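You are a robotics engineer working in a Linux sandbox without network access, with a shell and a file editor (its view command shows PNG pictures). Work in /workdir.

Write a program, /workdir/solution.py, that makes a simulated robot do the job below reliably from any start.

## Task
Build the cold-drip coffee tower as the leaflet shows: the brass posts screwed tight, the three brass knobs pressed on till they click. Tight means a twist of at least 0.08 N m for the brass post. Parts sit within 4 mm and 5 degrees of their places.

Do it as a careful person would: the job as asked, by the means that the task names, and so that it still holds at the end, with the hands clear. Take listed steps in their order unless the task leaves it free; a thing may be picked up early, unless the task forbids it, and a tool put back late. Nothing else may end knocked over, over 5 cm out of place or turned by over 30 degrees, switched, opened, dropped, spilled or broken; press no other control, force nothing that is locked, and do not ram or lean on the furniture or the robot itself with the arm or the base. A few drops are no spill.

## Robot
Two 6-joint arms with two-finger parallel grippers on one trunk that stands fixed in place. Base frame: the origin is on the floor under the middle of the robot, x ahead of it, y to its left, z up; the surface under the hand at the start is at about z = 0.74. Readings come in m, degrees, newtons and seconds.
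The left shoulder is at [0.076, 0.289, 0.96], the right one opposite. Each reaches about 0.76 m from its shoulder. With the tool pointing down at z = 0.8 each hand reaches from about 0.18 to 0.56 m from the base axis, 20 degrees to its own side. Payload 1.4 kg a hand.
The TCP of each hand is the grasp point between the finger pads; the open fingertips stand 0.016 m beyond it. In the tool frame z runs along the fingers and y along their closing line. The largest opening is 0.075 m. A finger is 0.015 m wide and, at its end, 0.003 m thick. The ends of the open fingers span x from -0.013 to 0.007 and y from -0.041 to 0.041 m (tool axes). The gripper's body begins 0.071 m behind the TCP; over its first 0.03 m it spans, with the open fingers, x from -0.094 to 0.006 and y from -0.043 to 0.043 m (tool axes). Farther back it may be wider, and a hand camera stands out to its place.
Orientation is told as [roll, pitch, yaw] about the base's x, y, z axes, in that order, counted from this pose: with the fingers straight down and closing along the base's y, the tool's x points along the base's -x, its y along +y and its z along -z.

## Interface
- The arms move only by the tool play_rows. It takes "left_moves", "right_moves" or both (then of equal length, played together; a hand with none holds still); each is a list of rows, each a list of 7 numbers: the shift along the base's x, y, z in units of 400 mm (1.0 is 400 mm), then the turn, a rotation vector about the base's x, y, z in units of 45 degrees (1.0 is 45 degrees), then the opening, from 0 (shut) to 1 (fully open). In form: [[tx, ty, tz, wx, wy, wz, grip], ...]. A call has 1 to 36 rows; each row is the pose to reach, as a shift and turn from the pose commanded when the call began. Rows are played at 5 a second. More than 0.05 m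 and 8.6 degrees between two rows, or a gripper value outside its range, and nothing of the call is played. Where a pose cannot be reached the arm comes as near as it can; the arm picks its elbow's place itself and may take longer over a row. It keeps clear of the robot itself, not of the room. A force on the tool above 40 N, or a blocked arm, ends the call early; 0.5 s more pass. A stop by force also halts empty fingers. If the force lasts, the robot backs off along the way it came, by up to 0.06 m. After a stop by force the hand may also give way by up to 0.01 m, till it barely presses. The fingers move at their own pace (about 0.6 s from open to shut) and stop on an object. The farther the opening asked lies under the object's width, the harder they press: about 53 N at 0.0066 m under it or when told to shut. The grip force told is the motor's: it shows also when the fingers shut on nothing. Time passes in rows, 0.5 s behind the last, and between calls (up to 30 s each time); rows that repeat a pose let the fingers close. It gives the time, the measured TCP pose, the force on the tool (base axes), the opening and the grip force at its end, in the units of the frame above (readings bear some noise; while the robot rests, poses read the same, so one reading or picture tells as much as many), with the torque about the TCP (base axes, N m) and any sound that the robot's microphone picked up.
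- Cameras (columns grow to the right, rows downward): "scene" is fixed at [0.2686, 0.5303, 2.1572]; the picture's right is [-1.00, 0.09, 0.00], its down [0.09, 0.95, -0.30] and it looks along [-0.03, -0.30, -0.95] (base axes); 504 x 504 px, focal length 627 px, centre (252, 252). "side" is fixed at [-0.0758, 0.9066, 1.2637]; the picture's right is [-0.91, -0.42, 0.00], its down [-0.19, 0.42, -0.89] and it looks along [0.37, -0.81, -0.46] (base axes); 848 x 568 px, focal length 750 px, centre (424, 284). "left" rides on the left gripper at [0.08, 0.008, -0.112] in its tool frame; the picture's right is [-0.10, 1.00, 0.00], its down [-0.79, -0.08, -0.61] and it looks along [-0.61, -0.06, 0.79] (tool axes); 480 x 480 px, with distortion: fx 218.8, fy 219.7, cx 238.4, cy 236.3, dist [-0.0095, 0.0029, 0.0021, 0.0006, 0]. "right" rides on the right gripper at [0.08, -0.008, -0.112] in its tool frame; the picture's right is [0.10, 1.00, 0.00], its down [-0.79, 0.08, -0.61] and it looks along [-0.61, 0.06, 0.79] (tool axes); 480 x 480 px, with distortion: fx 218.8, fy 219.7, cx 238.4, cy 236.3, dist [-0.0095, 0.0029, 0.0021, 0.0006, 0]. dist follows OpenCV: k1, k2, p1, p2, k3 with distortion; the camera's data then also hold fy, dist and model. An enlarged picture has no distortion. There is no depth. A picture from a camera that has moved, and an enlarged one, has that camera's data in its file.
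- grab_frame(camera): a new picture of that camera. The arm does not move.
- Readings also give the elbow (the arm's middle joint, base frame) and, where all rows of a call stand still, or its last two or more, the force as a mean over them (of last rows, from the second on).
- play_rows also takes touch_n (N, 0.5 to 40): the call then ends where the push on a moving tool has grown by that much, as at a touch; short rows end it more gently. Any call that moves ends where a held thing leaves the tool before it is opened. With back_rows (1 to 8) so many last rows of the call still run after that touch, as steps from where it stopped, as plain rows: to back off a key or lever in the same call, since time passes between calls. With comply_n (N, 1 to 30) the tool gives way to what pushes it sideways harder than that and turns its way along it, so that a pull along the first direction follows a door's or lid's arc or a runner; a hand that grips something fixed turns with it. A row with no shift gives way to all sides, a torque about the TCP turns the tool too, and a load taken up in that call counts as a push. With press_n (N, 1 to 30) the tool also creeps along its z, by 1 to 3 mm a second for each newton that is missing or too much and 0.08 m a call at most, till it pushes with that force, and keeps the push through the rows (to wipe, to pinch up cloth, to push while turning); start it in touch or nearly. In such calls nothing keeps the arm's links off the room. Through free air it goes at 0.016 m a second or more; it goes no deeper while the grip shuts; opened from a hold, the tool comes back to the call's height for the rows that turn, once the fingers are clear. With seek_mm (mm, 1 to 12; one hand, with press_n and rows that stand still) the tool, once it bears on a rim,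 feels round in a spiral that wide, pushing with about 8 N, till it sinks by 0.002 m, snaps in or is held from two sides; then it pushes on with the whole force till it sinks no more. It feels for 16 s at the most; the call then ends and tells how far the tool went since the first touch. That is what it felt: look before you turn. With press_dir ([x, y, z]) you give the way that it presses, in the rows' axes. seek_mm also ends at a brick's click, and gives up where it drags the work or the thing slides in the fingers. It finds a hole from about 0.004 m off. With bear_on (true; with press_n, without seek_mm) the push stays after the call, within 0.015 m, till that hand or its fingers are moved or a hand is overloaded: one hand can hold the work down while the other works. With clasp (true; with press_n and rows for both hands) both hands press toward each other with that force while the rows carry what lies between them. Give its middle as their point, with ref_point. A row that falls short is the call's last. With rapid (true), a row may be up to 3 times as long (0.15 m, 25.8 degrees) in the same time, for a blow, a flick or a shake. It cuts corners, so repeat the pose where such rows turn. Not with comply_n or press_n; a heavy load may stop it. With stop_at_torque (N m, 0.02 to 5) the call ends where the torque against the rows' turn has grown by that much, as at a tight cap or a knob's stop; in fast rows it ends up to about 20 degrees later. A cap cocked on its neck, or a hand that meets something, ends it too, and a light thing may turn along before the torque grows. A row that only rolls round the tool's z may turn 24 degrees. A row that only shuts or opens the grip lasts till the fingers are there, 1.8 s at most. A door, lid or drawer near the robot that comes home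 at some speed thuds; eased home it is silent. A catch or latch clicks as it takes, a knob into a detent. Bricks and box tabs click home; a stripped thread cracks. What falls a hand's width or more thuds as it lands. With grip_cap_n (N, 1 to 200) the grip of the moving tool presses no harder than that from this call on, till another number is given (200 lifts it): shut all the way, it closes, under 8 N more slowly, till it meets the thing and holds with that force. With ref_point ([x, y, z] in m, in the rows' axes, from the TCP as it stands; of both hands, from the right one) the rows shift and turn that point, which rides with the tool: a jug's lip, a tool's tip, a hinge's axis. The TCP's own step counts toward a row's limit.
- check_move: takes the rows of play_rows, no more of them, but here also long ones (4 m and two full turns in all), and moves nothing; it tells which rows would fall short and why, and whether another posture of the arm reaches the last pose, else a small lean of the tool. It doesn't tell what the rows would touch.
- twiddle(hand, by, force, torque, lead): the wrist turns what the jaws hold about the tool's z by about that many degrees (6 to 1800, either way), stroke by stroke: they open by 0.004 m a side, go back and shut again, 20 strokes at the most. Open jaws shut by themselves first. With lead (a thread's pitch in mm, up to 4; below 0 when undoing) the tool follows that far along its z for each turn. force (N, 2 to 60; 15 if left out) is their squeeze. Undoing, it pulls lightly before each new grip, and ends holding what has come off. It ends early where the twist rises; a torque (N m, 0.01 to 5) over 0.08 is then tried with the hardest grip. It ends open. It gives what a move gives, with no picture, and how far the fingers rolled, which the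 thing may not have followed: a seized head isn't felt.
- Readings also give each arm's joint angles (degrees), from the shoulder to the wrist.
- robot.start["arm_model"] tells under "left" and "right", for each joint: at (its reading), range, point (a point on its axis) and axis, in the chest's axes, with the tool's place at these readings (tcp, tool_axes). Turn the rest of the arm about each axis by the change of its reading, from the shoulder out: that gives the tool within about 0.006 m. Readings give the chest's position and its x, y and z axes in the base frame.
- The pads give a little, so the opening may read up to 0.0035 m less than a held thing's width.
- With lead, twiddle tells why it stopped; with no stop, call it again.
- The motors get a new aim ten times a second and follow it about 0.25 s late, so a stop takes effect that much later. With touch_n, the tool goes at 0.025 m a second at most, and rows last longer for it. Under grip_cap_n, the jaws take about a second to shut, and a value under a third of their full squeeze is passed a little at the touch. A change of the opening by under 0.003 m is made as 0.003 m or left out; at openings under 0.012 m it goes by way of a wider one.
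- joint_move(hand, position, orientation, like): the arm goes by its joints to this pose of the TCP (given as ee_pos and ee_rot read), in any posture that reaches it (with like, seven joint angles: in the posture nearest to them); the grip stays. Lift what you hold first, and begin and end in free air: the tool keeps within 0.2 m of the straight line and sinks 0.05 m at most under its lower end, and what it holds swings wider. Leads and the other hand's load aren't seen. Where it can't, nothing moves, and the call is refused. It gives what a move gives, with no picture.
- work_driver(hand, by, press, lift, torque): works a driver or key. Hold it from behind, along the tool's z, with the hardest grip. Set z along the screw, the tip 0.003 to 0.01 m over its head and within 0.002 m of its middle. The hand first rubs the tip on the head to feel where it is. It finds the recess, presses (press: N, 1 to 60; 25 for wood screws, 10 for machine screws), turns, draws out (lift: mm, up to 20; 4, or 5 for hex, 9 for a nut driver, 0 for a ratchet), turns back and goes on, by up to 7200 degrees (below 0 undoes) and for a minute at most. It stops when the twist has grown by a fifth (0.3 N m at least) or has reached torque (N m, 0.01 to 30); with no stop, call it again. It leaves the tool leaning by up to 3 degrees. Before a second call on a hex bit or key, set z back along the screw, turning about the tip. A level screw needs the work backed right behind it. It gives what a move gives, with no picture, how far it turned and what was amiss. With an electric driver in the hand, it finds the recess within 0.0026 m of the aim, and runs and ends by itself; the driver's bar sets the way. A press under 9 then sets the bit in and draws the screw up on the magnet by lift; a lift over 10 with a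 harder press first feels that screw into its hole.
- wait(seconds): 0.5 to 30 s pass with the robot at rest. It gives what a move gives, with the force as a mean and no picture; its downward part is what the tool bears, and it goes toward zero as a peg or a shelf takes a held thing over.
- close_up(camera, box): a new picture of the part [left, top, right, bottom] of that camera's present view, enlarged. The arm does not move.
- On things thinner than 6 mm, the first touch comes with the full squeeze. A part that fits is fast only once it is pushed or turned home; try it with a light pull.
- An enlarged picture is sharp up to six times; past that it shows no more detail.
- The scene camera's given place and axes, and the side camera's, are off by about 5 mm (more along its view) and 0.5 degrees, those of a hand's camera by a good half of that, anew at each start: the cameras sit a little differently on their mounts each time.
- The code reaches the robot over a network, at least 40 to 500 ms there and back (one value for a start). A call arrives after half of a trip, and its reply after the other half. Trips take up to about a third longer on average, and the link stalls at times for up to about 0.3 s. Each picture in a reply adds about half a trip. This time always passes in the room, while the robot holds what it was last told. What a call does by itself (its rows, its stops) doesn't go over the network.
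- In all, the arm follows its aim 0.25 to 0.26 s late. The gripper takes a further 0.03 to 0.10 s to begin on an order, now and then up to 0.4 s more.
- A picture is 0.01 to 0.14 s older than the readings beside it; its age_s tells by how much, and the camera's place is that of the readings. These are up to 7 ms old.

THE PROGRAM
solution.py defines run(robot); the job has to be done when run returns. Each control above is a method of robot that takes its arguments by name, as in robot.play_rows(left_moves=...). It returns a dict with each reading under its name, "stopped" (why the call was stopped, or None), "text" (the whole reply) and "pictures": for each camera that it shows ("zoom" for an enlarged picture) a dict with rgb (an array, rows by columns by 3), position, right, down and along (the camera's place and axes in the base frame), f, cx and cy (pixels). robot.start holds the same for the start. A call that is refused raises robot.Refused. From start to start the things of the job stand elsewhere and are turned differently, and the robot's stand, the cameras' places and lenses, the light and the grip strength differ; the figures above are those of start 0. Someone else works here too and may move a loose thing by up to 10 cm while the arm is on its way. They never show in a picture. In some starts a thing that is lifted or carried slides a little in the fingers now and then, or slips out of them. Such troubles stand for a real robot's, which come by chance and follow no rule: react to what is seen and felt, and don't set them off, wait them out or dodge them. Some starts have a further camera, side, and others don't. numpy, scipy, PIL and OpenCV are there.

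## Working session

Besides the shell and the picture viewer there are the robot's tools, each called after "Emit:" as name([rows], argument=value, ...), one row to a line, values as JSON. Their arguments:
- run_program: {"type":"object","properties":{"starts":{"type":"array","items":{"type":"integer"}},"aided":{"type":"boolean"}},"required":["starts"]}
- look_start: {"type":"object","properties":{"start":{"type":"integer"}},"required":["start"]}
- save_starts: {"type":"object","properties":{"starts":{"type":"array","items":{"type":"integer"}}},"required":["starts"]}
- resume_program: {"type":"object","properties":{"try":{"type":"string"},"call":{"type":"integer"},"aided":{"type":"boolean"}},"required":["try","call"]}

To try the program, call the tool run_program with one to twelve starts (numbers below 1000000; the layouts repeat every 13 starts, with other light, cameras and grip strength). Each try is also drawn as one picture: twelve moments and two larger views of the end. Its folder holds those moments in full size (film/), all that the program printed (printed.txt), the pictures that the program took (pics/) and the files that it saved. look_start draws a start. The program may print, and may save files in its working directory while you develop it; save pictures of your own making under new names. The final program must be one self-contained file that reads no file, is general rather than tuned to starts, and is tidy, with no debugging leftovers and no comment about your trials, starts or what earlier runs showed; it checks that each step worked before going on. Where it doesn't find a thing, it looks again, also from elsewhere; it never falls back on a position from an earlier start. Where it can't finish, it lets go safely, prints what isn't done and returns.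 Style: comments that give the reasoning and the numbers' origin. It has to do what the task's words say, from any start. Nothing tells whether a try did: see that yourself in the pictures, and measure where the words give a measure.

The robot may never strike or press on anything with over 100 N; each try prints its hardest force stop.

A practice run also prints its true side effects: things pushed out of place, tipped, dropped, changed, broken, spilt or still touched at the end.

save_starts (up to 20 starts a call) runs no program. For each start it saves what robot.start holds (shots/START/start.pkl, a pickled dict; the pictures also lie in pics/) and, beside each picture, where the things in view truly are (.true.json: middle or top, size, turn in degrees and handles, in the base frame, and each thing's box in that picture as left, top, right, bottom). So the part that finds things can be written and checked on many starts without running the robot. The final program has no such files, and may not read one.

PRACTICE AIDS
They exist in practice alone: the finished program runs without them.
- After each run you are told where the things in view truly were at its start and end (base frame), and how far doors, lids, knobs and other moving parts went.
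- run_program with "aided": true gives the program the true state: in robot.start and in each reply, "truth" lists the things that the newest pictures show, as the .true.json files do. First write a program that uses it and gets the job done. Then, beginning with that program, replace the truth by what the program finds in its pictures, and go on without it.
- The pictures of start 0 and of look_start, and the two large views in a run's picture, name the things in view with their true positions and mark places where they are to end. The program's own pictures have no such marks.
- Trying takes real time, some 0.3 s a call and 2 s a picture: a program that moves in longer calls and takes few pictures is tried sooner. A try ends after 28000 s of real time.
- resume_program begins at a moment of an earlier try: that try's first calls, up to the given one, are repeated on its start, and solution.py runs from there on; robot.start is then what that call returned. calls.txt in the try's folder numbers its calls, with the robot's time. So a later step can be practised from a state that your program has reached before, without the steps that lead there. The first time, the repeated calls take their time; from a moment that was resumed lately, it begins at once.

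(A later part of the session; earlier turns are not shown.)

```bash
cd /workdir; cat src/d_arm.py src/e_room.py
```

```text
# ---------------------------------------------------------------------- arms

JOINTS = [0, 1, 3, 4, 5, 6]  # the readings list a seventh joint that this arm lacks
NEUTRAL = DEG * np.array([0, 0, 90, 90, 90, 0])  # upper arm upright, tool straight down
FULL = 0.075  # widest opening
# Measured on the arm: how far each joint trails its command by friction, idle and per
# N m of load; its stiffness (N m per rad), how much it bends per N m, and its play.
LAG = DEG * np.array([0.3, 0.26, 0.52, 0.38, 0.38, 0.36])
LAG_GROWTH = DEG * np.array([0, 0.06, 0, 0.21, 0.39, 0])
STIFFNESS = np.array([80.0, 80, 80, 10, 10, 10])
BENDING = DEG * np.array([0, 0.08, 0.08, 0.35, 0.35, 0])
PLAY = DEG * np.array([0.13, 0, 0, 0, 0.07, 0])
# Spread of the errors that change from start to start: shift of the whole arm,
# the joints' zeros, the camera's mount, and the bending of arm and wrist.
SPREAD = np.r_[[0.02] * 3, DEG * np.array([0.5, 1, 1, 3, 3, 3]), [3 * MM] * 3, [0.35 * DEG] * 3, 0.3, 0.5]


def linkage(home, axes, points, turns):
    """Tool pose, joint axes and points on them after the joints have turned."""
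    T, moved = np.eye(4), []
    for axis, point, turn in zip(axes, points, np.moveaxis(turns, -1, 0)):
        T = T @ pose(point, rot(np.multiply.outer(turn, axis))) @ pose(-point)
        moved.append((T[..., :3, :3] @ axis, apply(T, point)))
    return T @ home, *(np.stack(column, -2) for column in zip(*moved))


class Arm:
    """One arm.  Poses are true ones: the readings corrected by a model of
    their errors, which the hand's camera calibrates."""

    def __init__(self, robot, side):
        self.robot, self.side = robot, side
        start = robot.start
        model = start["arm_model"][side]
        chest = pose(start["chest position"], np.array(start["chest axes"]).T)
        self.q = DEG * np.array(model["at"])[JOINTS]
        self.limits = DEG * np.array(model["range"])[JOINTS].T
        tool = chest @ pose(model["tcp"], np.array(model["tool_axes"]).T)
        home, axes, self.points = linkage(tool, np.array(model["axis"])[JOINTS] @ chest[:3, :3].T,
                                          apply(chest, model["point"])[JOINTS], NEUTRAL - self.q)
        # In the neutral posture the arm lies in one plane, square to the base.
        self.shoulder = self.points[0] * (1, 1, 0)
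        self.points[:, 1] = home[1, 3] = self.shoulder[1]
        self.home, self.axes = pose(home[:3, 3], DOWN), axes.round()
        self.lens = View(start["pictures"][side])
        self.told_mount = inv(self.chain(self.q)[0]) @ self.lens.told
        self.errors, self.play = np.zeros(len(SPREAD)), np.zeros(6)
        self.command = self.q  # joint angles last asked for
        self.hitch = None  # why the last rows were not played through
        self.rested = True
        self.opening = FULL
        self.load = 0.0  # weight in the hand
        self.snaps = 0  # how many were heard while this arm worked
        self.barred = []  # postures that the robot has refused
        self.take(start)

    # Kinematics

    def chain(self, q):
        return linkage(self.home, self.axes, self.points, q - NEUTRAL)

    def jacobian(self, q, point=(0, 0, 0)):
        T, axes, points = self.chain(q)
        return np.c_[cross(axes, apply(T, point) - points), axes].T

    def weight_torques(self, q):
        """Torque of the links' weight on each joint; masses of a typical 5 kg arm."""
        T, axes, points = self.chain(q)
        p = np.moveaxis(points, -2, 0)
        centres = np.stack([p[0], (p[1] + p[2]) / 2, (p[2] + p[3]) / 2, (p[3] + p[4]) / 2, p[5],
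                            apply(T, (-0.044, 0, -0.085))], -2)
        borne = 9.81 * np.triu(np.tile([0, 1.3, 1.0, 0.45, 0.4, 0.7], (6, 1)))
        return (axes * cross(borne @ centres - borne.sum(1)[:, None] * points, -UP)).sum(-1)

    def bias(self, q, errors):
        """True less read joint angles."""
        return errors[3:9] + BENDING * self.weight_torques(q) * (1 + np.repeat(errors[15:], 3))

    def tool(self, q=None):
        """True tool pose, now or at the readings q."""
        q = self.q + self.play if q is None else q
        return pose(self.errors[:3]) @ self.chain(q + self.bias(q, self.errors))[0]

    @property
    def mount(self):
        return self.told_mount @ nudge(self.errors[9:15])

    def solve(self, T):
        """The readings at which the tool truly is at T, and how far they are from
        the joints' limits (below 0 if T is out of reach)."""
        wrist = np.r_[self.points[5, :2], self.points[4, 2]]  # where the last two axes meet
        at = apply(T @ inv(self.home), wrist) - self.errors[:3] - self.shoulder
        swing = np.arctan2(at[..., 1], at[..., 0])
        R = rot(np.multiply.outer(-swing, UP)) @ T[..., :3, :3] @ DOWN
        pitch = np.arctan2(R[..., 0, 2], R[..., 2, 2])
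        # In the arm's plane, as complex numbers: outward + i upward.
        corners = (np.vstack([self.points[1:4], wrist]) - self.shoulder) @ (1, 0, 1j)
        upper, fore, drop = np.diff(corners)
        span = norm(at[..., :2], axis=-1) + 1j * at[..., 2] - corners[0] - drop * np.exp(-1j * pitch)
        cos = (abs(span) ** 2 - abs(upper) ** 2 - abs(fore) ** 2) / abs(2 * upper * fore)
        bend = np.arccos(np.clip(cos, -1, 1))
        elbow = np.angle(fore / upper) + np.maximum(bend, 8 * DEG)
        lift = np.angle((upper + fore * np.exp(-1j * elbow)) / span)
        turns = np.stack([swing, lift, elbow, pitch - lift - elbow, -np.arcsin(np.clip(R[..., 1, 2], -1, 1)),
                          np.arctan2(R[..., 1, 0], R[..., 1, 1])], -1)
        true = NEUTRAL + turns * self.axes.sum(1)
        q = true - self.bias(true - self.errors[3:9], self.errors)
        # A nearly straight elbow (under 12 degrees) counts as a limit, too.
        return q, np.minimum(np.minimum(q - self.limits[0], self.limits[1] - q).min(-1), bend - 12 * DEG)

    def bearing(self, position):
        """Direction from the shoulder."""
        return np.arctan2(position[..., 1] - self.shoulder[1], position[..., 0] - self.shoulder[0])

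    # Motion

    def take(self, reply):
        """Keep a reply's readings."""
        def reading(name):
            return np.array(reply[f"{self.side}_{name}"], float)
        # Angles come in tenths of a degree; the position sharpens them.
        q = DEG * reading("joint angles")[JOINTS]
        J = self.jacobian(q)[:3]
        q = q + J.T @ np.linalg.solve(J @ J.T + 0.01 * np.eye(3), reading("ee_pos") - self.chain(q)[0][:3, 3])
        self.q, self.play = q, np.clip(self.play - (q - self.q), -PLAY, PLAY)
        self.width, self.moment, self.reply = float(reading("width")), reading("moment"), reply
        self.snaps += any(sound in str(reply.get("heard")) for sound in ("snap", "click"))

    def jump(self, q):
        """Go to q by the robot's own joint move, which also makes the command known."""
        T = self.chain(q)[0]
        angles = Rotation.from_matrix(T[:3, :3] @ DOWN).as_euler("xyz", degrees=True)
        try:
            self.take(self.robot.joint_move(hand=self.side, position=T[:3, 3].tolist(), orientation=angles.tolist(),
                                            like=np.insert(q / DEG, 2, 0).tolist()))
            self.command = self.q if self.reply["stopped"] else q
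        except self.robot.Refused:
            self.command = self.q  # right but for the friction
        self.rested = False

    def rows(self, path):
        """The arguments of play_rows or check_move for a path of joint angles."""
        origin, grip = self.chain(self.command)[0], np.clip(self.opening / FULL, 0, 1)
        rows = [[*(T[:3, 3] - origin[:3, 3]) / 0.4, *rotvec(T[:3, :3] @ origin[:3, :3].T) / (45 * DEG), grip]
                for T in self.chain(path)[0]]
        return {self.side + "_moves": np.array(rows).tolist()}

    def vet(self, goal):
        """Make sure that the robot, which shuns its own body, lets the hand go straight to `goal`."""
        q = self.solve(goal)[0]
        # Commands lead the joints by a few millimetres, which may be toward the body.
        path = np.linspace(self.command, self.solve(pose(MM * np.array([-3, 0, -3])) @ goal)[0], 4)[1:]
        if "meet the robot" in self.robot.check_move(**self.rows(path))["text"]:
            self.barred.append(q)
            raise Trouble(f"the {self.side} hand would come too near the robot")

    def send(self, commands, opening=None, **options):
        """Play joint commands, one a row; tells whether all were played."""
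        self.opening = self.opening if opening is None else opening
        limit = (2.7 if options.get("rapid") else 0.9) * np.array([0.05, 8.6 * DEG])
        path, last = [], self.command
        for q in np.clip(commands, self.limits[0] + 0.2 * DEG, self.limits[1] - 0.2 * DEG):
            poses = self.chain(np.linspace(last, q, 9))[0]
            step = np.max([norm(offset(A, B).reshape(2, 3), axis=1) for A, B in zip(poses, poses[1:])], axis=0)
            path += list(np.linspace(last, q, 2 + int(max(8 * step / limit)))[1:])
            last = q
        for chunk in np.array_split(path, 1 + (len(path) - 1) // 36):
            reply = self.robot.play_rows(**self.rows(chunk), **options)
            self.take(reply)
            self.command, self.rested = chunk[-1], False
            self.hitch = reply["stopped"] or ("out of reach" if "out of reach" in reply["text"] else None)
            if self.hitch:
                self.jump(self.q + self.effort(self.q))  # the command is no longer the one sent
                if "left the tool" in self.hitch:
                    raise Lost(f"the {self.side} hand has lost what it held")
                return False
        return True

    def lag(self, q):
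        return LAG + LAG_GROWTH * abs(self.weight_torques(q) - self.jacobian(q)[2] * self.load)

    def effort(self, q, push=0.0):
        """What a command needs beyond q to bear the load and push down with `push` N."""
        return self.jacobian(q)[2] * (self.load - push) / STIFFNESS

    def trace(self, path, opening=None, push=0.0, **options):
        """Follow joint angles, leading each joint by its friction lag."""
        lead, last, commands = np.zeros(6), self.q, []
        for q in path:
            moved = abs(q - last) > 0.1 * DEG
            lead, last = np.where(moved, np.sign(q - last) * self.lag(q), lead), np.where(moved, q, last)
            commands.append(q + lead + self.effort(q, push))
        return self.send(commands, opening, **options)

    def move(self, goal, speed=0.1, **options):
        """Go straight to a true pose, or as near as the joints allow."""
        here = self.tool()
        d = offset(here, goal)
        count = 1 + int(max(norm(d[:3]) / (0.2 * speed), norm(d[3:]) / (7 * DEG)))
        path = self.solve(here @ nudge(np.outer(np.arange(1, count + 1) / count, d)))[0]
        return self.trace(path - self.play, **options)

    def nod(self, point, dz):
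        """Move `point` (tool axes) up or down by the shoulder alone: one joint cannot stray from its arc."""
        turn = dz / self.jacobian(self.q, point)[2, 1]
        self.trace(self.q + np.outer((0.3, 0.55, 0.8, 1), turn * np.eye(6)[1]))

    def settle(self, goal, point=(0, 0, 0), tolerance=0.6 * MM, lever=0.02, height=0.4, tries=12):
        """Bring `point` (tool axes) to where it is with the tool at `goal`.  A joint
        that moves stops about 0.15 degrees off at random, so each go moves as few
        as pay.  A turn counts by `lever` (m), an error in z by the share `height`."""
        weights = np.array([1, 1, height, 0.02, 0.02, lever])
        extra = np.zeros(6)
        for k in range(tries + 1):
            here = self.tool()
            error = weights * np.r_[apply(goal, point) - apply(here, point), rotvec(goal[:3, :3] @ here[:3, :3].T)]
            if k == tries or norm(error) < tolerance * (1 + k / 12):
                return norm(error)
            J, choices = weights[:, None] * self.jacobian(self.q, point), []
            for joints in (list(c) for count in (1, 2, 3, 4, 6) for c in combinations(range(6), count)):
                step, A = np.zeros(6), J[:, joints]
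                step[joints] = np.linalg.solve(A.T @ A + 1e-5 * np.eye(len(joints)), A.T @ error)
                choices.append((norm(error - J @ step) ** 2 + (0.1 * DEG * norm(A)) ** 2, step))
            step = min(choices, key=lambda choice: choice[0])[1]
            way, before, lag = np.sign(step), self.q, self.lag(self.q)
            extra = np.where(extra * way > 0, extra, 0)
            self.send([self.q + step + way * (lag + PLAY) + abs(way) * self.play + extra + self.effort(self.q)])
            extra = np.where(abs(self.q - before) < 0.08 * DEG, extra + 0.3 * way * lag, 0)

    def grip(self, opening, **options):
        """Work the fingers with the joints relaxed where they are."""
        self.trace([self.q], opening, **options)

    # Sight

    def look(self, points):
        """A picture, enlarged round the true world points."""
        if not self.rested:
            # A picture is older than its readings, and the soft arm swings on for a moment.
            self.take(self.robot.wait(seconds=0.6))
            self.rested = True
        box = frame(self.lens, apply(inv(self.tool() @ self.mount), points))
        view = View(self.robot.close_up(camera=self.side, box=box)["pictures"]["zoom"])
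        # The arm may have crept on since its last reading; the picture tells by how much.
        T, now = self.chain(self.q)[0], view.told @ inv(self.told_mount)
        weights = np.repeat([1, 0.2], 3)
        J = weights[:, None] * self.jacobian(self.q)
        crept = weights * np.r_[now[:3, 3] - T[:3, 3], rotvec(now[:3, :3] @ T[:3, :3].T)]
        step = np.linalg.solve(J.T @ J + 1e-4 * np.eye(6), J.T @ crept)
        self.q, self.play = self.q + step, np.clip(self.play - step, -PLAY, PLAY)
        view.pose = self.tool() @ self.mount
        view.cover = [(finger_shape(self.width), inv(self.mount))]
        return view

    def calibrate(self, sightings, fingers):
        """Fit the error model to sightings (joint angles, fit, true pose of the
        thing) and to a fit of the fingers.  Gives each sighting's misfit."""
        def whitening(fit, floor):
            return inv(np.linalg.cholesky(inv(fit.information + np.eye(6)) + np.diag(np.repeat(floor, 3) ** 2)))
        q, fits, things = zip(*sightings)
        q, things = np.array(q), np.array(things)
        # The model leaves about 0.5 mm and 0.12 degrees unexplained.
        scales = [whitening(fingers, (0.3 * MM, 0.3 * DEG))] + [whitening(fit, (0.5 * MM, 0.12 * DEG)) for fit in fits]

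        def residuals(errors):
            mount = self.told_mount @ nudge(errors[9:15])
            seen = inv(pose(errors[:3]) @ self.chain(q + self.bias(q, errors))[0] @ mount) @ things
            rows = np.concatenate([scale @ offset(fit.T, T)
                                   for scale, fit, T in zip(scales, [fingers, *fits], [inv(mount), *seen])])
            return np.r_[rows / (1 + rows ** 2 / 9) ** 0.25, errors / SPREAD]
        result = least_squares(residuals, self.errors, x_scale=SPREAD, max_nfev=30)
        self.errors = result.x
        return norm(result.fun[6:-len(SPREAD)].reshape(-1, 6), axis=1)


# ---------------------------------------------------------------- free space

CELL, ORIGIN, CELLS = 2 * MM, np.array([-0.2, -0.8]), (560, 800)  # the map's grid
MARGINS = MM * np.array([0, 2, 4, 7, 10, 15, 22, 30])
PLATFORM = np.array([0.16, 0.435, 0.862])  # front, side and top of the robot's own, measured in pictures


def box(x, y, z, counts):
    """Points that fill a box given in mm."""
    return MM * np.stack(np.meshgrid(*map(np.linspace, *zip(x, y, z), counts)), -1).reshape(-1, 3)


def finger_points(opening):
    z = np.linspace(FINGER[0, 0] + 2.5 * MM, FINGER[-1, 0], 12)
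    far, thick = (np.interp(-z, -FINGER[:, 0], FINGER[:, k]) for k in (1, 2))
    return np.vstack([np.c_[6.2 * MM + share * (far - 6.2 * MM), side * (opening / 2 + layer * thick), z]
                      for side in (-1, 1) for share in np.linspace(0, 1, 5) for layer in (0, 1 - 0.5 * share)])


# The rest of the hand in tool axes, from the robot's data and from pictures:
# its body, the wrist behind it, and the camera with its stalk.
HAND = np.vstack([box((-94, 8), (-45, 45), (-70, -100), (10, 9, 2)), box((-74, -14), (-30, 30), (-120, -200), (2, 4, 4)),
                  apply(pose((0.088, 0, -0.122), rot((0, -0.65, 0))), box((-14, 14), (-24, 24), (-14, 14), (3, 5, 3))),
                  box((0, 60), (-8, 8), (-120, -120), (6, 2, 1))])
BALL = np.vstack([-UP, circle(1, 0, 8)[0], circle(0.7, -0.7, 6)[0]])  # lower half of a unit ball


def cell(points):
    index = np.rint((points[..., :2] - ORIGIN) / CELL).astype(int)
    return tuple(np.clip(index[..., k], 0, CELLS[k] - 1) for k in (0, 1))


def cell_points(stride=1):
    """The cells' middles on the table."""
    xy = ORIGIN + CELL * np.moveaxis(np.mgrid[:CELLS[0]:stride, :CELLS[1]:stride], 0, -1)
    return np.dstack([xy, np.full(xy.shape[:2], TABLE)])


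def disc(radius):
    return cv2.getStructuringElement(cv2.MORPH_ELLIPSE, (2 * round(radius / CELL) + 1,) * 2)


def stand_heights(cameras, places):
    """Heights of the leaflet stands: wide colourless areas behind the parts' places
    where no picture shows wood.  None rises faster than 4 in 1 or above 0.29 m."""
    grid = cell_points(2)
    wood, pale = np.zeros((2, *grid.shape[:2]), bool)
    for sights in cameras:
        table = table_tint([view for view, _ in sights])
        for view, _ in sights:
            points = apply(inv(view.pose), grid)
            u = view.pixels(points)
            tint, seen = tints(view.colours(u), table), view.contains(u) & (grid[..., 0] > 0.3)
            seen[seen] = view.uncovered(points[seen])
            wood |= seen & (likeness(tint, BARE) > 0.3)
            pale |= seen & (tint[..., 1] < -0.06) & (tint[..., 2] < -0.1)
    for x, y, _ in places:
        pale &= (grid[..., 0] > x) | (abs(grid[..., 1] - y) > 0.12)
    mask = cv2.medianBlur(cv2.resize(np.uint8(pale & ~wood), CELLS[::-1], interpolation=cv2.INTER_NEAREST), 7)
    _, labels, sizes, _ = cv2.connectedComponentsWithStats(mask)
    mask &= sizes[labels, cv2.CC_STAT_WIDTH] > 0.16 / CELL  # wider than any part
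    mask = np.maximum.accumulate(mask, axis=0)  # what lies behind them is avoided, too
    mask = cv2.morphologyEx(mask, cv2.MORPH_OPEN, disc(0.04))
    # The leaflet's drawings of wooden parts leave notches up to 0.22 m wide.
    mask = cv2.dilate(cv2.morphologyEx(mask, cv2.MORPH_CLOSE, np.ones((1, 131))), disc(4 * MM))
    return TABLE + np.minimum(4 * CELL * cv2.distanceTransform(mask, cv2.DIST_L2, 3), 0.29)


class Room:
    """How high things stand at each spot, and how far an arm keeps from them."""

    def __init__(self, ground, things):
        self.heights = heights = ground.astype(np.float32)
        grid = cell_points()
        for kind, T in things:
            reach = kind.radius + kind.height * np.sin(lean_of(T)) + CELL
            window = tuple(slice(a, b + 1) for a, b in zip(cell(T[:3, 3] - reach), cell(T[:3, 3] + reach)))
            for planes in kind.bulk.solids:
                planes = planes @ inv(T)
                rise = np.where(abs(planes[:, 2]) < 1e-6, 1e-6, planes[:, 2])
                z = (CELL / 4 - grid[window][..., :2] @ planes[:, :2].T - planes[:, 3]) / rise
                top, bottom = z[..., rise > 0].min(-1), z[..., rise < 0].max(-1)
                heights[window] = np.maximum(heights[window], np.where(top > bottom, top, 0))
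        self.grown = np.stack([cv2.dilate(heights, disc(margin)) for margin in MARGINS])

    def gap(self, points, support=0.0):
        """The widest margin that all points keep from what is higher than `support`;
        below 0 if one is inside something."""
        heights = self.grown[(slice(None), *cell(points))]
        above = np.where(heights > support + 2 * MM, points[..., 2] - heights, 1).min(-1)
        count = (np.moveaxis(above, 0, -1) > MARGINS).sum(-1)
        return np.where(count, MARGINS[count - 1], np.minimum(above[0], -MM))

    def clearance(self, arm, q, opening, support=0.0, load=np.zeros((0, 3))):
        """The gap for the arm at q; only the fingers may come close to `support`."""
        T, (_, axes, p) = arm.tool(q), arm.chain(q)
        motor = p[..., 4, :] + 0.02 * arm.axes[4].sum() * axes[..., 4, :]
        links = np.stack([motor, p[..., 3, :], (2 * p[..., 3, :] + p[..., 2, :]) / 3], -2)
        links = (links[..., None, :] + 0.05 * BALL).reshape(*q.shape[:-1], -1, 3)
        return np.minimum(self.gap(apply(T, finger_points(opening)), support),
                          self.gap(np.concatenate([apply(T, np.vstack([HAND, load])), links], -2)))

    def ease(self, arm, tools, rise, opening, support):
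        """The cost of working at these tool poses and up to `rise` above them:
        about 1 for an awkward pose, infinite for an impossible one."""
        q, slack = arm.solve(tools)
        slack = np.minimum(slack, arm.solve(raised(tools, rise))[1])
        cost, fit = np.full(slack.shape, np.inf), slack > 1.5 * DEG
        for barred in arm.barred:
            fit &= abs(q - barred).max(-1) > 12 * DEG
        if fit.any():
            q = q[fit]
            gap = self.clearance(arm, q, opening, support)
            # The robot refuses poses at which the hand, as read, is within 10 to 20 mm of its platform.
            read = apply(arm.chain(q)[0], np.vstack([finger_points(opening), HAND]))
            near = np.maximum(0.022 - norm(np.maximum(abs(read) - PLATFORM, 0), axis=-1).min(-1), 0)
            cost[fit] = (np.where(gap > 0, (6 * MM / (abs(gap) + MM)) ** 2, np.inf) + (near / (5 * MM)) ** 2
                         + np.exp(1 - slack[fit] / (7 * DEG)) + 0.15 * norm((q - NEUTRAL)[:, 4:], axis=1) ** 2)
        return cost

    def route(self, arm, goal, opening, load):
        """Joint angles to pass on the way to `goal`: the shortest way that keeps
        30 mm clear, over poses above and behind both ends; else the clearest."""
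        def gap(a, b):
            count = 3 + int(abs(b - a).max() / (1.5 * DEG))
            return self.clearance(arm, np.linspace(a, b, count), opening, load=load).min()

        def exits(q):
            T = arm.tool(q)
            inward = -heading(arm.bearing(T[:3, 3]))
            shifts = [dz * UP + dr * inward for dz in (0.03, 0.06, 0.1, 0.15, 0.22) for dr in (0, 0.05, 0.11, 0.2)]
            options, slack = arm.solve(pose(shifts) @ T)
            own = gap(q, q)
            options = [(o, gap(q, o)) for o in options[slack > 0]]
            # Leaving an end costs nothing as long as the way is no tighter than the end itself.
            return [(q, 1.0)] + [(o, 1.0 if g >= min(own, 15 * MM) else g) for o, g in options]

        ways = [(a, b, min(ga, gb)) for (a, ga), (b, gb) in product(exits(arm.q), exits(goal))]
        ways.sort(key=lambda way: norm(np.diff([arm.q, way[0], way[1], goal], axis=0), axis=1).sum())
        best, widest = None, -np.inf
        for a, b, ends in ways:
            if ends > widest and min(gap(a, a), gap(b, b)) > widest and (found := min(ends, gap(a, b))) > widest:
                best, widest = [a, b, goal], found
        return best, widest
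```

```bash
cd /workdir; sed -n 1,450p src/f_job.py
```

```text
# ------------------------------------------------------------------- the job

class Handling:
    """How a kind is held and where it goes.  In mm: its width between the pads, the
    fingertips' heights over its underside, the height of its seat over the table, how
    far above that it first meets the tower, and where it rests till it is driven
    home.  In N: the grip and its weight."""

    def __init__(self, width, tips, seat, entry, rest, grip, weight):
        self.width, self.seat, self.entry, self.rest = MM * np.array([width, seat, entry, rest])
        self.tips, self.grip, self.weight = MM * np.array(tips), grip, weight
        self.release = self.width + 9 * MM


# In the leaflet's order.  Glass and thin plastic get a gentle grip, metal and wood the full one.
HANDLING = {KIT[name]: Handling(*figures) for name, figures in {
    "brass post": (15, (52, 66), 18, 11, 4, 200, 1.4),
    "carafe": (58, (33,), 18, 5, 0, 28, 0.7),
    "dark shelf": (22, (2,), 108, 22, 0, 200, 0.4),
    "cup": (56, (30,), 100, 18, 0, 28, 0.5),
    "screen": (13, (7,), 136, 12, 0, 200, 0.2),
    "black post": (15, (36, 50), 118, 12, 0, 200, 0.5),
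    "pale shelf": (27, (2,), 190, 18, 0, 200, 0.4),
    "knob": (18, (4.5,), 200, 8, 3, 200, 0.3),
    "tank": (58, (52,), 182, 16, 0, 28, 0.5),
    "lid": (18, (16,), 253, 7, 0, 200, 0.2)}.items()}
# A part that has tumbled is this wide (mm) at these heights on its axis, where it may be taken.
# From this lean (degrees) it falls upright by itself, with a good margin.
RIGHTING = {KIT[name]: (width * MM, MM * np.array(heights), lean * DEG) for name, (width, heights, lean) in {
    "brass post": (15, (20, 45, 70), 0), "black post": (15, (18, 38, 58), 0), "knob": (18, (12.5,), 15),
    "carafe": (58, (32,), 12), "cup": (56, (33,), 12), "tank": (58, (48,), 6),
    "screen": (47, (1,), 50), "lid": (58, (9,), 48)}.items()}
BASE, BRASS_POST, KNOB = KIT["base"], KIT["brass post"], KIT["knob"]
INSETS = ("carafe", "cup", "screen", "tank", "lid")
PAD = MM * np.array([-2, 0, 8])  # where the pads hold a part's axis, in tool axes
TIP = MM * np.array([4.5, 0, 17.2])  # the fingertips' foremost corner
TILTS, WIDE_TILTS = DEG * np.arange(-30, 61, 7.5), DEG * np.arange(-60, 76, 5)
SKEWS = DEG * np.arange(-20, 21, 10)  # what the open fingers have room for
# Aims (outward, aside) for one go after the other.  A part that lands short slides outward and in.
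SEARCH = MM * np.array([(-0.6, 0), (-0.6, 0), (-2.2, 0), (1, 0), (-1, 1.3), (-1, -1.3), (-3.5, 0), (2.5, 0),
                        (1, 1.3), (1, -1.3), (-2.5, 1.3), (-2.5, -1.3)])


class Part:
    def __init__(self, kind, T):
        self.kind, self.T = kind, T
        self.fast = kind not in (BRASS_POST, KNOB)  # these must be screwed or pressed home

    def width(self):
        return RIGHTING[self.kind][0] if tumbled(self.T) else HANDLING[self.kind].width

    def grasps(self):
        """(tilt, family of grasps) for all ways to take it as it rests."""
        kind, T = self.kind, self.T
        if not tumbled(T):
            return [(tilt, family) for tilt, tip in product(TILTS, HANDLING[kind].tips)
                    for family in grasps(kind, tilt, tip)]
        # The fingers close level, 2.5 mm over the table at the least, and across its axis or nearly.
        floor = apply(T, kind.hull)[:, 2].min() + 2.5 * MM
        ways = YAWS if T[2, 2] < -0.9 else np.arctan2(T[1, 2], T[0, 2]) + np.r_[SKEWS, SKEWS + np.pi]
        return [(tilt, inv(T) @ tool_pose((x, y, max(z, floor + overhang(tilt))), half, tilt) @ pose(-PAD))
                for x, y, z in apply(T, np.outer(RIGHTING[kind][1], UP))
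                for tilt in WIDE_TILTS for half in np.split(ways, 2)]


class Hold:
    """A part in a hand: its width there, the lean at which it rested, and its
    pose in tool axes, as it was taken and as it was last seen."""

    def __init__(self, arm, part, H):
        self.arm, self.part, self.width, self.taken, self.H = arm, part, part.width(), H, H
        self.lean, self.shape = lean_of(part.T) * tumbled(part.T), part.kind.look(part.T).shape

    def empty(self):
        return self.arm.width < self.width - 6 * MM

    def rise(self, T=np.eye(4)):
        return rise_of(self.part.kind, inv(self.H), T)

    def leeway(self):
        """The pads fix it across their faces; it may sink and swing between them."""
        to_part = inv(self.taken)
        across = unit(np.cross(to_part[:3, 1], UP))
        R, pad = np.c_[across, np.cross(UP, across), UP], apply(to_part, PAD)
        spreads = [1 * MM, 0.4 * MM, 3 * MM, 0.8 * DEG, 2 * DEG, 1.5 * DEG if self.part.kind.plate else 1e-4]
        return np.block([[R, np.cross(pad, R.T).T], [0 * R, R]]) * spreads


def outline(kind, T, margin=0.0):
    """Points round a part."""
    return apply(T, np.vstack([circle(kind.radius + margin, z, 16)[0] for z in (-margin, kind.height + margin)]))


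def opening_for(width):
    return min(width + 15 * MM, FULL - 2 * MM)


def overhang(tilt):
    """How far the fingertips reach below the pads' middle."""
    return -apply(tool_pose((0, 0, 0), 0.0, tilt), finger_points(0) - PAD)[:, 2].min()


def grasps(kind, tilt, tip):
    """Tool poses in an upright part's axes, in families whose members are alike by its symmetry."""
    up = (tip + overhang(tilt)) * UP
    if not kind.plate:
        return [tool_pose(up, YAWS, tilt) @ pose(-PAD)]
    # One finger goes into the shelf's hole, the other onto the middle of a side (45 mm out).
    sides = DEG * np.array([60, 180, 300])
    web = (45 * MM - HANDLING[kind].width / 2) * heading(sides) + up
    return [tool_pose(web, sides + way, tilt) @ pose(-PAD) for way in (90 * DEG, -90 * DEG)]


def squared(grasp, T):
    """A round part's pose in tool axes once the pads, closing at `grasp`, have centred and squared it.
    Its axes are spun so that x points down as it rests at T, or else away from the hand."""
    H, height = inv(grasp), apply(grasp, PAD)[2]
    axis = unit(H[:3, 2] * (1, 0, 1))
    x = np.cross((0, 1, 0), axis)
    x *= np.copysign(1, x @ (UP - 9 * (T @ grasp)[2, :3]))
    return pose(apply(H, height * UP) * (1, 0, 1) - height * axis, np.c_[x, np.cross(axis, x), axis])


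def rise_of(kind, grasp, T=np.eye(4)):
    """How far the hand must go up for its fingertips to pass over a part that rests as at T."""
    return max(apply(T, kind.hull)[:, 2].max() - apply(T @ grasp, finger_points(0))[:, 2].min(), 0.01) + 0.015


def rests(kind, spots, lean=0.0):
    """Poses for a part at each of these spots, turned all ways."""
    return spots[..., None, :, :] @ upright(yaw=CORNER_TURNS if kind.plate else YAWS) @ kind.resting(lean)


class Job:
    def __init__(self, robot):
        self.robot = robot
        self.arms = [Arm(robot, "left"), Arm(robot, "right")]
        self.base = None  # the tower's pose
        self.built = [(BASE, np.zeros(3))]  # kinds and their places in the tower
        self.loose = []
        self.stands = np.full(CELLS, TABLE)
        self.rack = []  # where posts stood
        self.shift = np.zeros(3)  # of the robot in the scene camera's reckoning, which all poses share
        self.area = None  # bounds of what is surely table
        self.vain = []  # where a part was looked for in vain
        self.fallen = set()  # kinds of which one went astray, and may have tumbled
        self.held = None
        self.pending = None  # the part that was let go at its place but is not finished
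        self.surveys = 0
        self.last = None  # the arm that worked last

    # What stands where

    def tower(self):
        return [] if self.base is None else [(kind, self.base @ pose(at)) for kind, at in self.built]

    def things(self, without=None):
        return self.tower() + [(part.kind, part.T) for part in self.loose if part is not without]

    def room(self, arm, without=None):
        ground = self.stands.astype(np.float32)

        def column(a, b, radius, top):
            patch = np.zeros(CELLS, np.float32)
            ends = (tuple(int(k) for k in cell(np.asarray(p) + self.shift)[::-1]) for p in (a, b))
            np.maximum(ground, cv2.line(patch, *ends, top, round(2 * radius / CELL)), out=ground)
        # The robot's platform and mast, the shoulder, and the parked other arm.
        (x, right), (_, left) = (cell(self.shift + PLATFORM * (1, side, 0)) for side in (-1, 1))
        ground[:x, right:left] = PLATFORM[2]
        other = self.arms[arm is self.arms[0]]
        column((0, 0, 0), (0, 0, 0), 0.04, 2.0)
        column(arm.shoulder, arm.shoulder, 0.06, 1.0)
        column(other.shoulder, self.parking(other)[:3, 3], 0.06, 2.0)
        for spot in self.rack:
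            column(spot - self.shift, spot - self.shift, 0.034, TABLE + RACK_TOP + 0.01)
        return Room(ground, self.things(without))

    def tower_shape(self, without=INSETS):
        """As far as it is built; as a rule without the parts that sit in it with play."""
        shape = Shape()
        for kind, at in self.built:
            if kind.name not in without:
                shape.add(kind.shape, at)
        return shape

    def tower_kind(self):
        """The tower as one thing to search for; its top plate gives the colour."""
        if len(self.built) == 1:
            return BASE
        top, at = [(kind, at) for kind, at in self.built if kind.plate][-1]
        kind = Kind("base", self.tower_shape(()), 82, 29, top.colour, [(38, (at[2] + top.probes[0, 2]) / MM)])
        kind.period = 2 * np.pi
        return kind

    def lacking(self):
        """How many of each kind are not in the tower yet."""
        counts = {kind: kind.count - sum(other is kind for other, _ in self.built) for kind in KIT.values()}
        return {kind: count for kind, count in counts.items() if count}

    def due(self):
        """The kind that the leaflet asks for next, if any."""
        return next((kind for kind in HANDLING if kind in self.lacking()), None)

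    def places(self, kind):
        """A kind's free places in the tower.  The far corner comes first, so that
        the hand need not reach over a done one."""
        places = (CORNERS if kind.count > 1 else np.zeros((1, 3))) + HANDLING[kind].seat * UP
        places = [at for at in places if all(other is not kind or norm(at - used) > MM for other, used in self.built)]
        return sorted(places, key=lambda at: -apply(self.base, at)[0])

    # Getting about

    def parking(self, arm):
        """Out to the side, clear of the other arm and of the scene camera's view."""
        side = np.sign(arm.shoulder[1]) * 80 * DEG
        return tool_pose(arm.shoulder + 0.2 * heading(side) + 0.99 * UP, side, 0.0)

    def parked(self, arm):
        return norm(arm.tool()[:3, 3] - self.parking(arm)[:3, 3]) < 0.05

    def park(self, arm):
        if not self.parked(arm):
            self.travel(arm, self.parking(arm), alone=False)

    def travel(self, arm, goal, opening=None, alone=True):
        """Go to a pose over and round what stands in the way."""
        if alone:
            self.park(self.arms[arm is self.arms[0]])
        q, slack = arm.solve(goal)
        part = self.held.part if self.held and self.held.arm is arm else None
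        load = np.zeros((0, 3)) if part is None else outline(part.kind, self.held.H)
        way, gap = self.room(arm, part).route(arm, q, max(arm.width, opening or 0), load)
        LOG('travel', arm.side, goal[:3, 3] * 1e3, 'gap', gap * 1e3, 'slack', slack / DEG)
        if slack < -DEG or gap < 0:
            raise Trouble(f"the {arm.side} hand has no clear way to {goal[:3, 3].round(2)}")
        path = [arm.q]
        for q in way:
            # Each leg starts and ends gently, as the soft joints would cut a fast corner.
            length = max(norm(arm.tool(q)[:3, 3] - arm.tool(path[-1])[:3, 3]) / 0.03, abs(q - path[-1]).max() / (6 * DEG))
            if length > 0.01:
                share = (1 - np.cos(np.linspace(0, np.pi, 4 + int(1.2 * length))[1:])) / 2
                path += list(path[-1] + np.outer(share, q - path[-1]))
        if len(path) > 1 and not arm.trace(path[1:], opening):
            if arm.hitch != "out of reach" or norm(offset(arm.tool(), goal)[:3]) > 0.012:
                arm.barred.append(q)
                raise Trouble(f"the {arm.side} arm did not get there: {arm.hitch}")

    def visit(self, arm, tools):
        """Go with an open hand to the first of these poses that is easy and well clear."""
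        q, slack = arm.solve(tools)
        good = (slack > 5 * DEG) & (self.room(arm).clearance(arm, q, FULL) > 0.025) & (tools[:, 2, 3] > 0.87)
        if good.any():
            self.travel(arm, tools[good.argmax()], FULL)
        return good.any()

    # Looking round

    def scene_sights(self):
        """Enlarged pictures of the table, each with the patches to search in it."""
        for arm in self.arms:
            self.park(arm)
        lens, sights = View(self.robot.start["pictures"]["scene"]), []
        for patches in PATCHES.reshape(2, 2, 4, 2, 3).swapaxes(1, 2).reshape(8, 4, 3):
            points = apply(inv(lens.pose), patches.mean(0) + box((-180, 180), (-180, 180), (0, 100), (2, 2, 2)))
            patches = patches[lens.uncovered(apply(inv(lens.pose), patches))]
            if len(patches):
                reply = self.robot.close_up(camera="scene", box=frame(lens, points))
                sights.append((View(reply["pictures"]["zoom"]), patches))
        return sights

    def hand_sights(self, arm):
        """The same from three high poses of a hand, for its half of the table.  They
        differ from survey to survey, so that a second look sees what the first did not."""
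        sights, side = [], np.sign(arm.shoulder[1])
        patches = PATCHES[side * PATCHES[:, 1] > -0.1]
        for bearing, tilt in ((-15, 3), (20, 28), (-35, 28)):
            bearing = side * (bearing + 18 * np.sin(2.3 * self.surveys)) * DEG
            reach, z = np.mgrid[0.28:0.14:-0.03, 1.1:0.97:-0.02].reshape(2, -1, 1)
            if not self.visit(arm, tool_pose(arm.shoulder + reach * heading(bearing) + z * UP, bearing, tilt * DEG)):
                continue
            camera = inv(arm.tool() @ arm.mount)
            cover = [(finger_shape(FULL), inv(arm.mount)), *((kind.bulk, camera @ T) for kind, T in self.tower())]
            spots = box((-75, 75), (-75, 75), (10, 60), (4, 4, 2))
            shares = np.array([arm.lens.uncovered(apply(camera, patch + spots), cover).mean() for patch in patches])
            sights += [(arm.look(patch + box((-100, 100), (-100, 100), (0, 90), (2, 2, 2))), patch[None])
                       for patch in patches[shares > 0.4]]
            patches = patches[shares < 0.9]
        self.park(arm)
        return sights

    def survey(self, hands=True, tower=False):
        """Find all loose parts anew, and the tower if asked.  Gives the cameras' sights."""
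        cameras = [self.scene_sights(), *map(self.hand_sights, self.arms * hands)]
        DUMP(self, f'cams{self.surveys}', [[(v.rgb, v.focal, v.centre, v.pose, p) for v, p in c] for c in cameras])
        self.surveys += hands
        wanted, self.loose = self.lacking(), []
        if self.pending:
            wanted[self.pending.kind] -= 1
            self.loose.append(self.pending)
        wanted, taken = ({self.tower_kind(): 1, **wanted}, []) if tower else (wanted, self.things())
        trials = weigh(cameras, wanted, taken, self.stands, self.fallen, self.vain)
        for kind, T in choose(trials, wanted, taken, 0.22):
            LOG('found', kind.name, (T @ kind.centre)[:3, 3] * 1e3, 'lean %.0f yaw %.0f' % (lean_of(T) / DEG, np.arctan2(T[1, 2], T[0, 2]) / DEG * tumbled(T)), [(round(t[0], 2), bool(t[3].cover)) for t in trials if t[1] is T])
            if kind.name != "base":
                self.loose.append(Part(kind, T))
            else:  # its corners look alike; each keeps its number
                yaw = 0 if self.base is None else yaw_of(self.base)
                self.base = upright(T[:3, 3], yaw + wrap(yaw_of(T) - yaw, BASE.period))
        return cameras

    def calibrate(self, arm):
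        """Learn the arm's errors from pictures of the base, taken in postures that differ widely."""
        sightings, fingers, arm.errors = [], None, 0 * arm.errors
        for yaw, tilt, distance in ((0, 15, 0.27), (-50, 5, 0.24), (50, 5, 0.24), (25, 32, 0.22), (-25, 32, 0.3),
                                    (0, 0, 0.2), (-65, 20, 0.22), (65, 20, 0.22), (0, 45, 0.24)):
            # The base shows 23 degrees above the picture's middle, clear of the fingers.
            more, back = (grid.ravel() for grid in np.mgrid[0:31:10, 0:0.17:0.02])
            camera = tool_pose(self.base[:3, 3], arm.bearing(self.base[:3, 3]) + yaw * DEG, (tilt + more) * DEG)
            camera = camera @ pose(rotation=arm.mount[:3, :3]) @ pose(np.outer(distance + back, (0, 0.39, -0.92)))
            if not self.visit(arm, camera @ inv(arm.mount)):
                continue
            if fingers is None:
                view, shape = arm.look(apply(arm.tool(), [(0, -0.06, 0.02), (0, 0.06, -0.03)])), finger_shape(arm.width)
                view.cover, shape.solids = [], []
                fingers = view.find(shape, inv(arm.mount), 8 * MM, np.diag(np.repeat([3 * MM, 0.2 * DEG], 3)))
            doubt = 1.0 if len(sightings) < 3 else 0.3
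            view = arm.look(outline(BASE, self.base, 0.04 * doubt))
            fit = view.find(BASE.shape, inv(view.pose) @ self.base, 0.05 * doubt,
                            doubt * np.diag(np.repeat([0.015, 3 * DEG], 3)), self.cover(view), count=5)
            if fit.score > 0.55:
                sightings.append((arm.q + arm.play, fit, self.base))
                misfit = arm.calibrate(sightings, fingers)
        if len(sightings) < 4:
            arm.errors = 0 * arm.errors
            self.vain.append((0, self.base, BASE))
            raise TowerLost(f"the {arm.side} hand's camera does not find the base")
        LOG('calibrated', arm.side, misfit, arm.errors[:3] * 1e3, arm.errors[3:9] / DEG, arm.errors[9:15] * U6, arm.errors[15:])
        q = np.array([sighting[0] for sighting in sightings])
        return (arm.tool(q) - arm.chain(q)[0])[:, :3, 3].mean(0)

    def get_ready(self):
        """Calibrate both arms on the base, then find the parts."""
        self.base = None
        for hands in (False, True):
            if self.base is None:
                self.survey(hands, tower=True)
        if self.base is None:
            raise TowerLost("the base is not to be seen")
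        # The readings are right on average, so their mean error is the scene camera's.
        self.shift = np.mean([self.calibrate(arm) for arm in self.arms], axis=0) * (1, 1, 0)
        cameras = self.survey()
        again = choose(detect(cameras[0], {BASE: 1}, [], self.stands), {BASE: 1}, [], 0.45)
        if any(apart(T, self.base) > 6 * MM for _, T in again):
            raise TowerLost("the base was moved during the calibration")
        self.stands = stand_heights(cameras, [T[:3, 3] for _, T in self.things()])
        self.rack = [part.T[:3, 3] for part in self.loose if part.kind.floor > TABLE]
        self.area = ConvexHull([T[:2, 3] for _, T in self.things()]).equations

    def cover(self, view, without=None, frame=False):
        """What may hide things in a picture, in camera axes; the tower's frame only if asked."""
        things = [(kind, T) for k, (kind, T) in enumerate(self.things(without))
                  if frame or k >= len(self.built) or kind.name in INSETS]
        return [(kind.bulk, inv(view.pose) @ T) for kind, T in things if apart(T, view.pose) < 0.4]

    def locate(self, arm, part):
        """A loose part's pose as the hand's camera sees it now."""
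        kind, doubted = part.kind, part.kind in self.fallen and part is not self.pending
        reach = 0.03 if doubted else 0.015
        view = arm.look(outline(kind, part.T, reach))
        cover = self.cover(view, part, frame=True)

        def fit_at(T):
            if tumbled(T):  # it may lean on something
                leeway = leeway_of(kind, reach, 4 * MM, 3 * DEG, 7 * DEG, T)
            else:  # a post may stand on the rack or on the table
                leeway = leeway_of(kind, reach, 3 * MM + (kind.floor - TABLE) / 3, 0.25 * DEG + lean_of(T) / 4, T=T)
            return view.find(kind.look(T).shape, inv(view.pose) @ T, reach, leeway, cover, count=4)
        fit, others = fit_at(part.T), []
        if doubted and (tumbled(part.T) or fit.score < 0.5):
            spot = pose((*(part.T @ kind.centre)[:2, 3], TABLE))
            others = [fit_at(spot @ T) for T in [np.eye(4), *kind.tumbles(YAWS)]]
            fit = max([fit, *others], key=lambda other: other.score + 0.02 * (other is fit))
        T = view.pose @ fit.T
        SNAP(view, [(kind.look(T).shape, fit.T, cover)], f'locate {kind.name} {fit.score:.2f}')
        LOG('locate', kind.name, round(fit.score, 2), offset(part.T, T) * U6, np.sort([f.score for f in others])[::-1][:6])
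        if fit.score < 0.35:
            self.vain.append((fit.score, part.T, kind))
            self.pending = None
            raise Lost(f"the {kind.name} is not where it was")
        return levelled(T) if lean_of(T) < 4 * DEG else T

    def sight_tower(self, arm, at, close=None):
        """The tower's pose as the hand's camera sees it round the place `at`.  A wide
        picture tells the distance; a `close` one, if given, sharpens the rest."""
        view = arm.look(apply(self.base, np.vstack([circle(0.08, at[2] + dz, 12)[0] for dz in (-0.02, 0.02)])))
        shape, cover = self.tower_shape(), self.cover(view)
        fit = view.find(shape, inv(view.pose) @ self.base, 10 * MM, leeway_of(BASE, 5 * MM, lean=0.4 * DEG), cover)
        tower = view.pose @ fit.T
        SNAP(view, [(shape, fit.T, cover)], f'tower {fit.score:.2f}')
        text = f'{fit.score:.2f} {offset(self.base @ pose(at), tower @ pose(at)) * U6}'
        if fit.score < 0.35:
            LOG('  tower', text)
            raise TowerLost("the tower is not where it was")
        if close:
            fit = close.refine(shape, inv(close.pose) @ tower, 2 * fit.leeway, self.cover(close), spans=(1, 0.6, 0.4))
            text += f' close {fit.score:.2f} {offset(tower @ pose(at), close.pose @ fit.T @ pose(at))[:3] * 1e3}'
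            tower = close.pose @ fit.T
        LOG('  tower', text)
        self.base = levelled(tower @ pose(at[2] * UP), TABLE)
        return tower

    def sight_held(self, *points):
        """Fit the held part anew in a picture that also takes in `points`."""
        hold, kind = self.held, self.held.part.kind
        arm = hold.arm
        if hold.empty():
            raise Lost(f"the {kind.name} has slipped from the fingers")
        view = arm.look(np.vstack([outline(kind, arm.tool() @ hold.H, 6 * MM), *points]))
        taken = inv(arm.mount) @ hold.taken
        fit = view.find(hold.shape, taken, 6 * MM, hold.leeway())
        if fit.score < 0.45 or norm(inv(hold.leeway()) @ offset(taken, fit.T)) > 3:  # it has slid
            again = view.find(hold.shape, taken, 20 * MM, 4 * hold.leeway(), count=6)
            if again.score > max(fit.score - 0.02, 0.45):
                fit, hold.taken = again, arm.mount @ again.T
        hold.H, hold.part.T = arm.mount @ fit.T, view.pose @ fit.T
        SNAP(view, [(hold.shape, fit.T, ())], f'held {fit.score:.2f}')
        LOG('  held', kind.name, round(fit.score, 2), offset(hold.taken, hold.H) * U6, 'w %.1f' % (arm.width * 1e3))
        return view

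    def sight_seated(self, view, kind, seat, cover):
        """Fit a part near its seat; pins and holes leave it little play."""
        play = 1.5 * MM if kind.name in INSETS else 0.7 * MM
        return view.find(kind.shape, inv(view.pose) @ seat, 8 * MM, leeway_of(kind, play, 3 * MM, 1.5 * DEG), cover)

    # Planning

    def approach(self, kind, grasp):
        """How far above its seat a part is brought in; the carafe comes down between the posts."""
        return 0.13 if kind.name == "carafe" else max(HANDLING[kind].entry + 0.02, rise_of(kind, grasp))

    def options(self, part):
        """All ways to take a part: (cost, arm, family of grasps, its easiest)."""
        kind, T, found = part.kind, part.T, []
        support = max(apply(T, kind.hull)[:, 2].min(), TABLE)
        for arm in self.arms:
            room = self.room(arm, part)
            for tilt, family in part.grasps():
                cost = room.ease(arm, T @ family, rise_of(kind, family[0], T), opening_for(part.width()), support)
```

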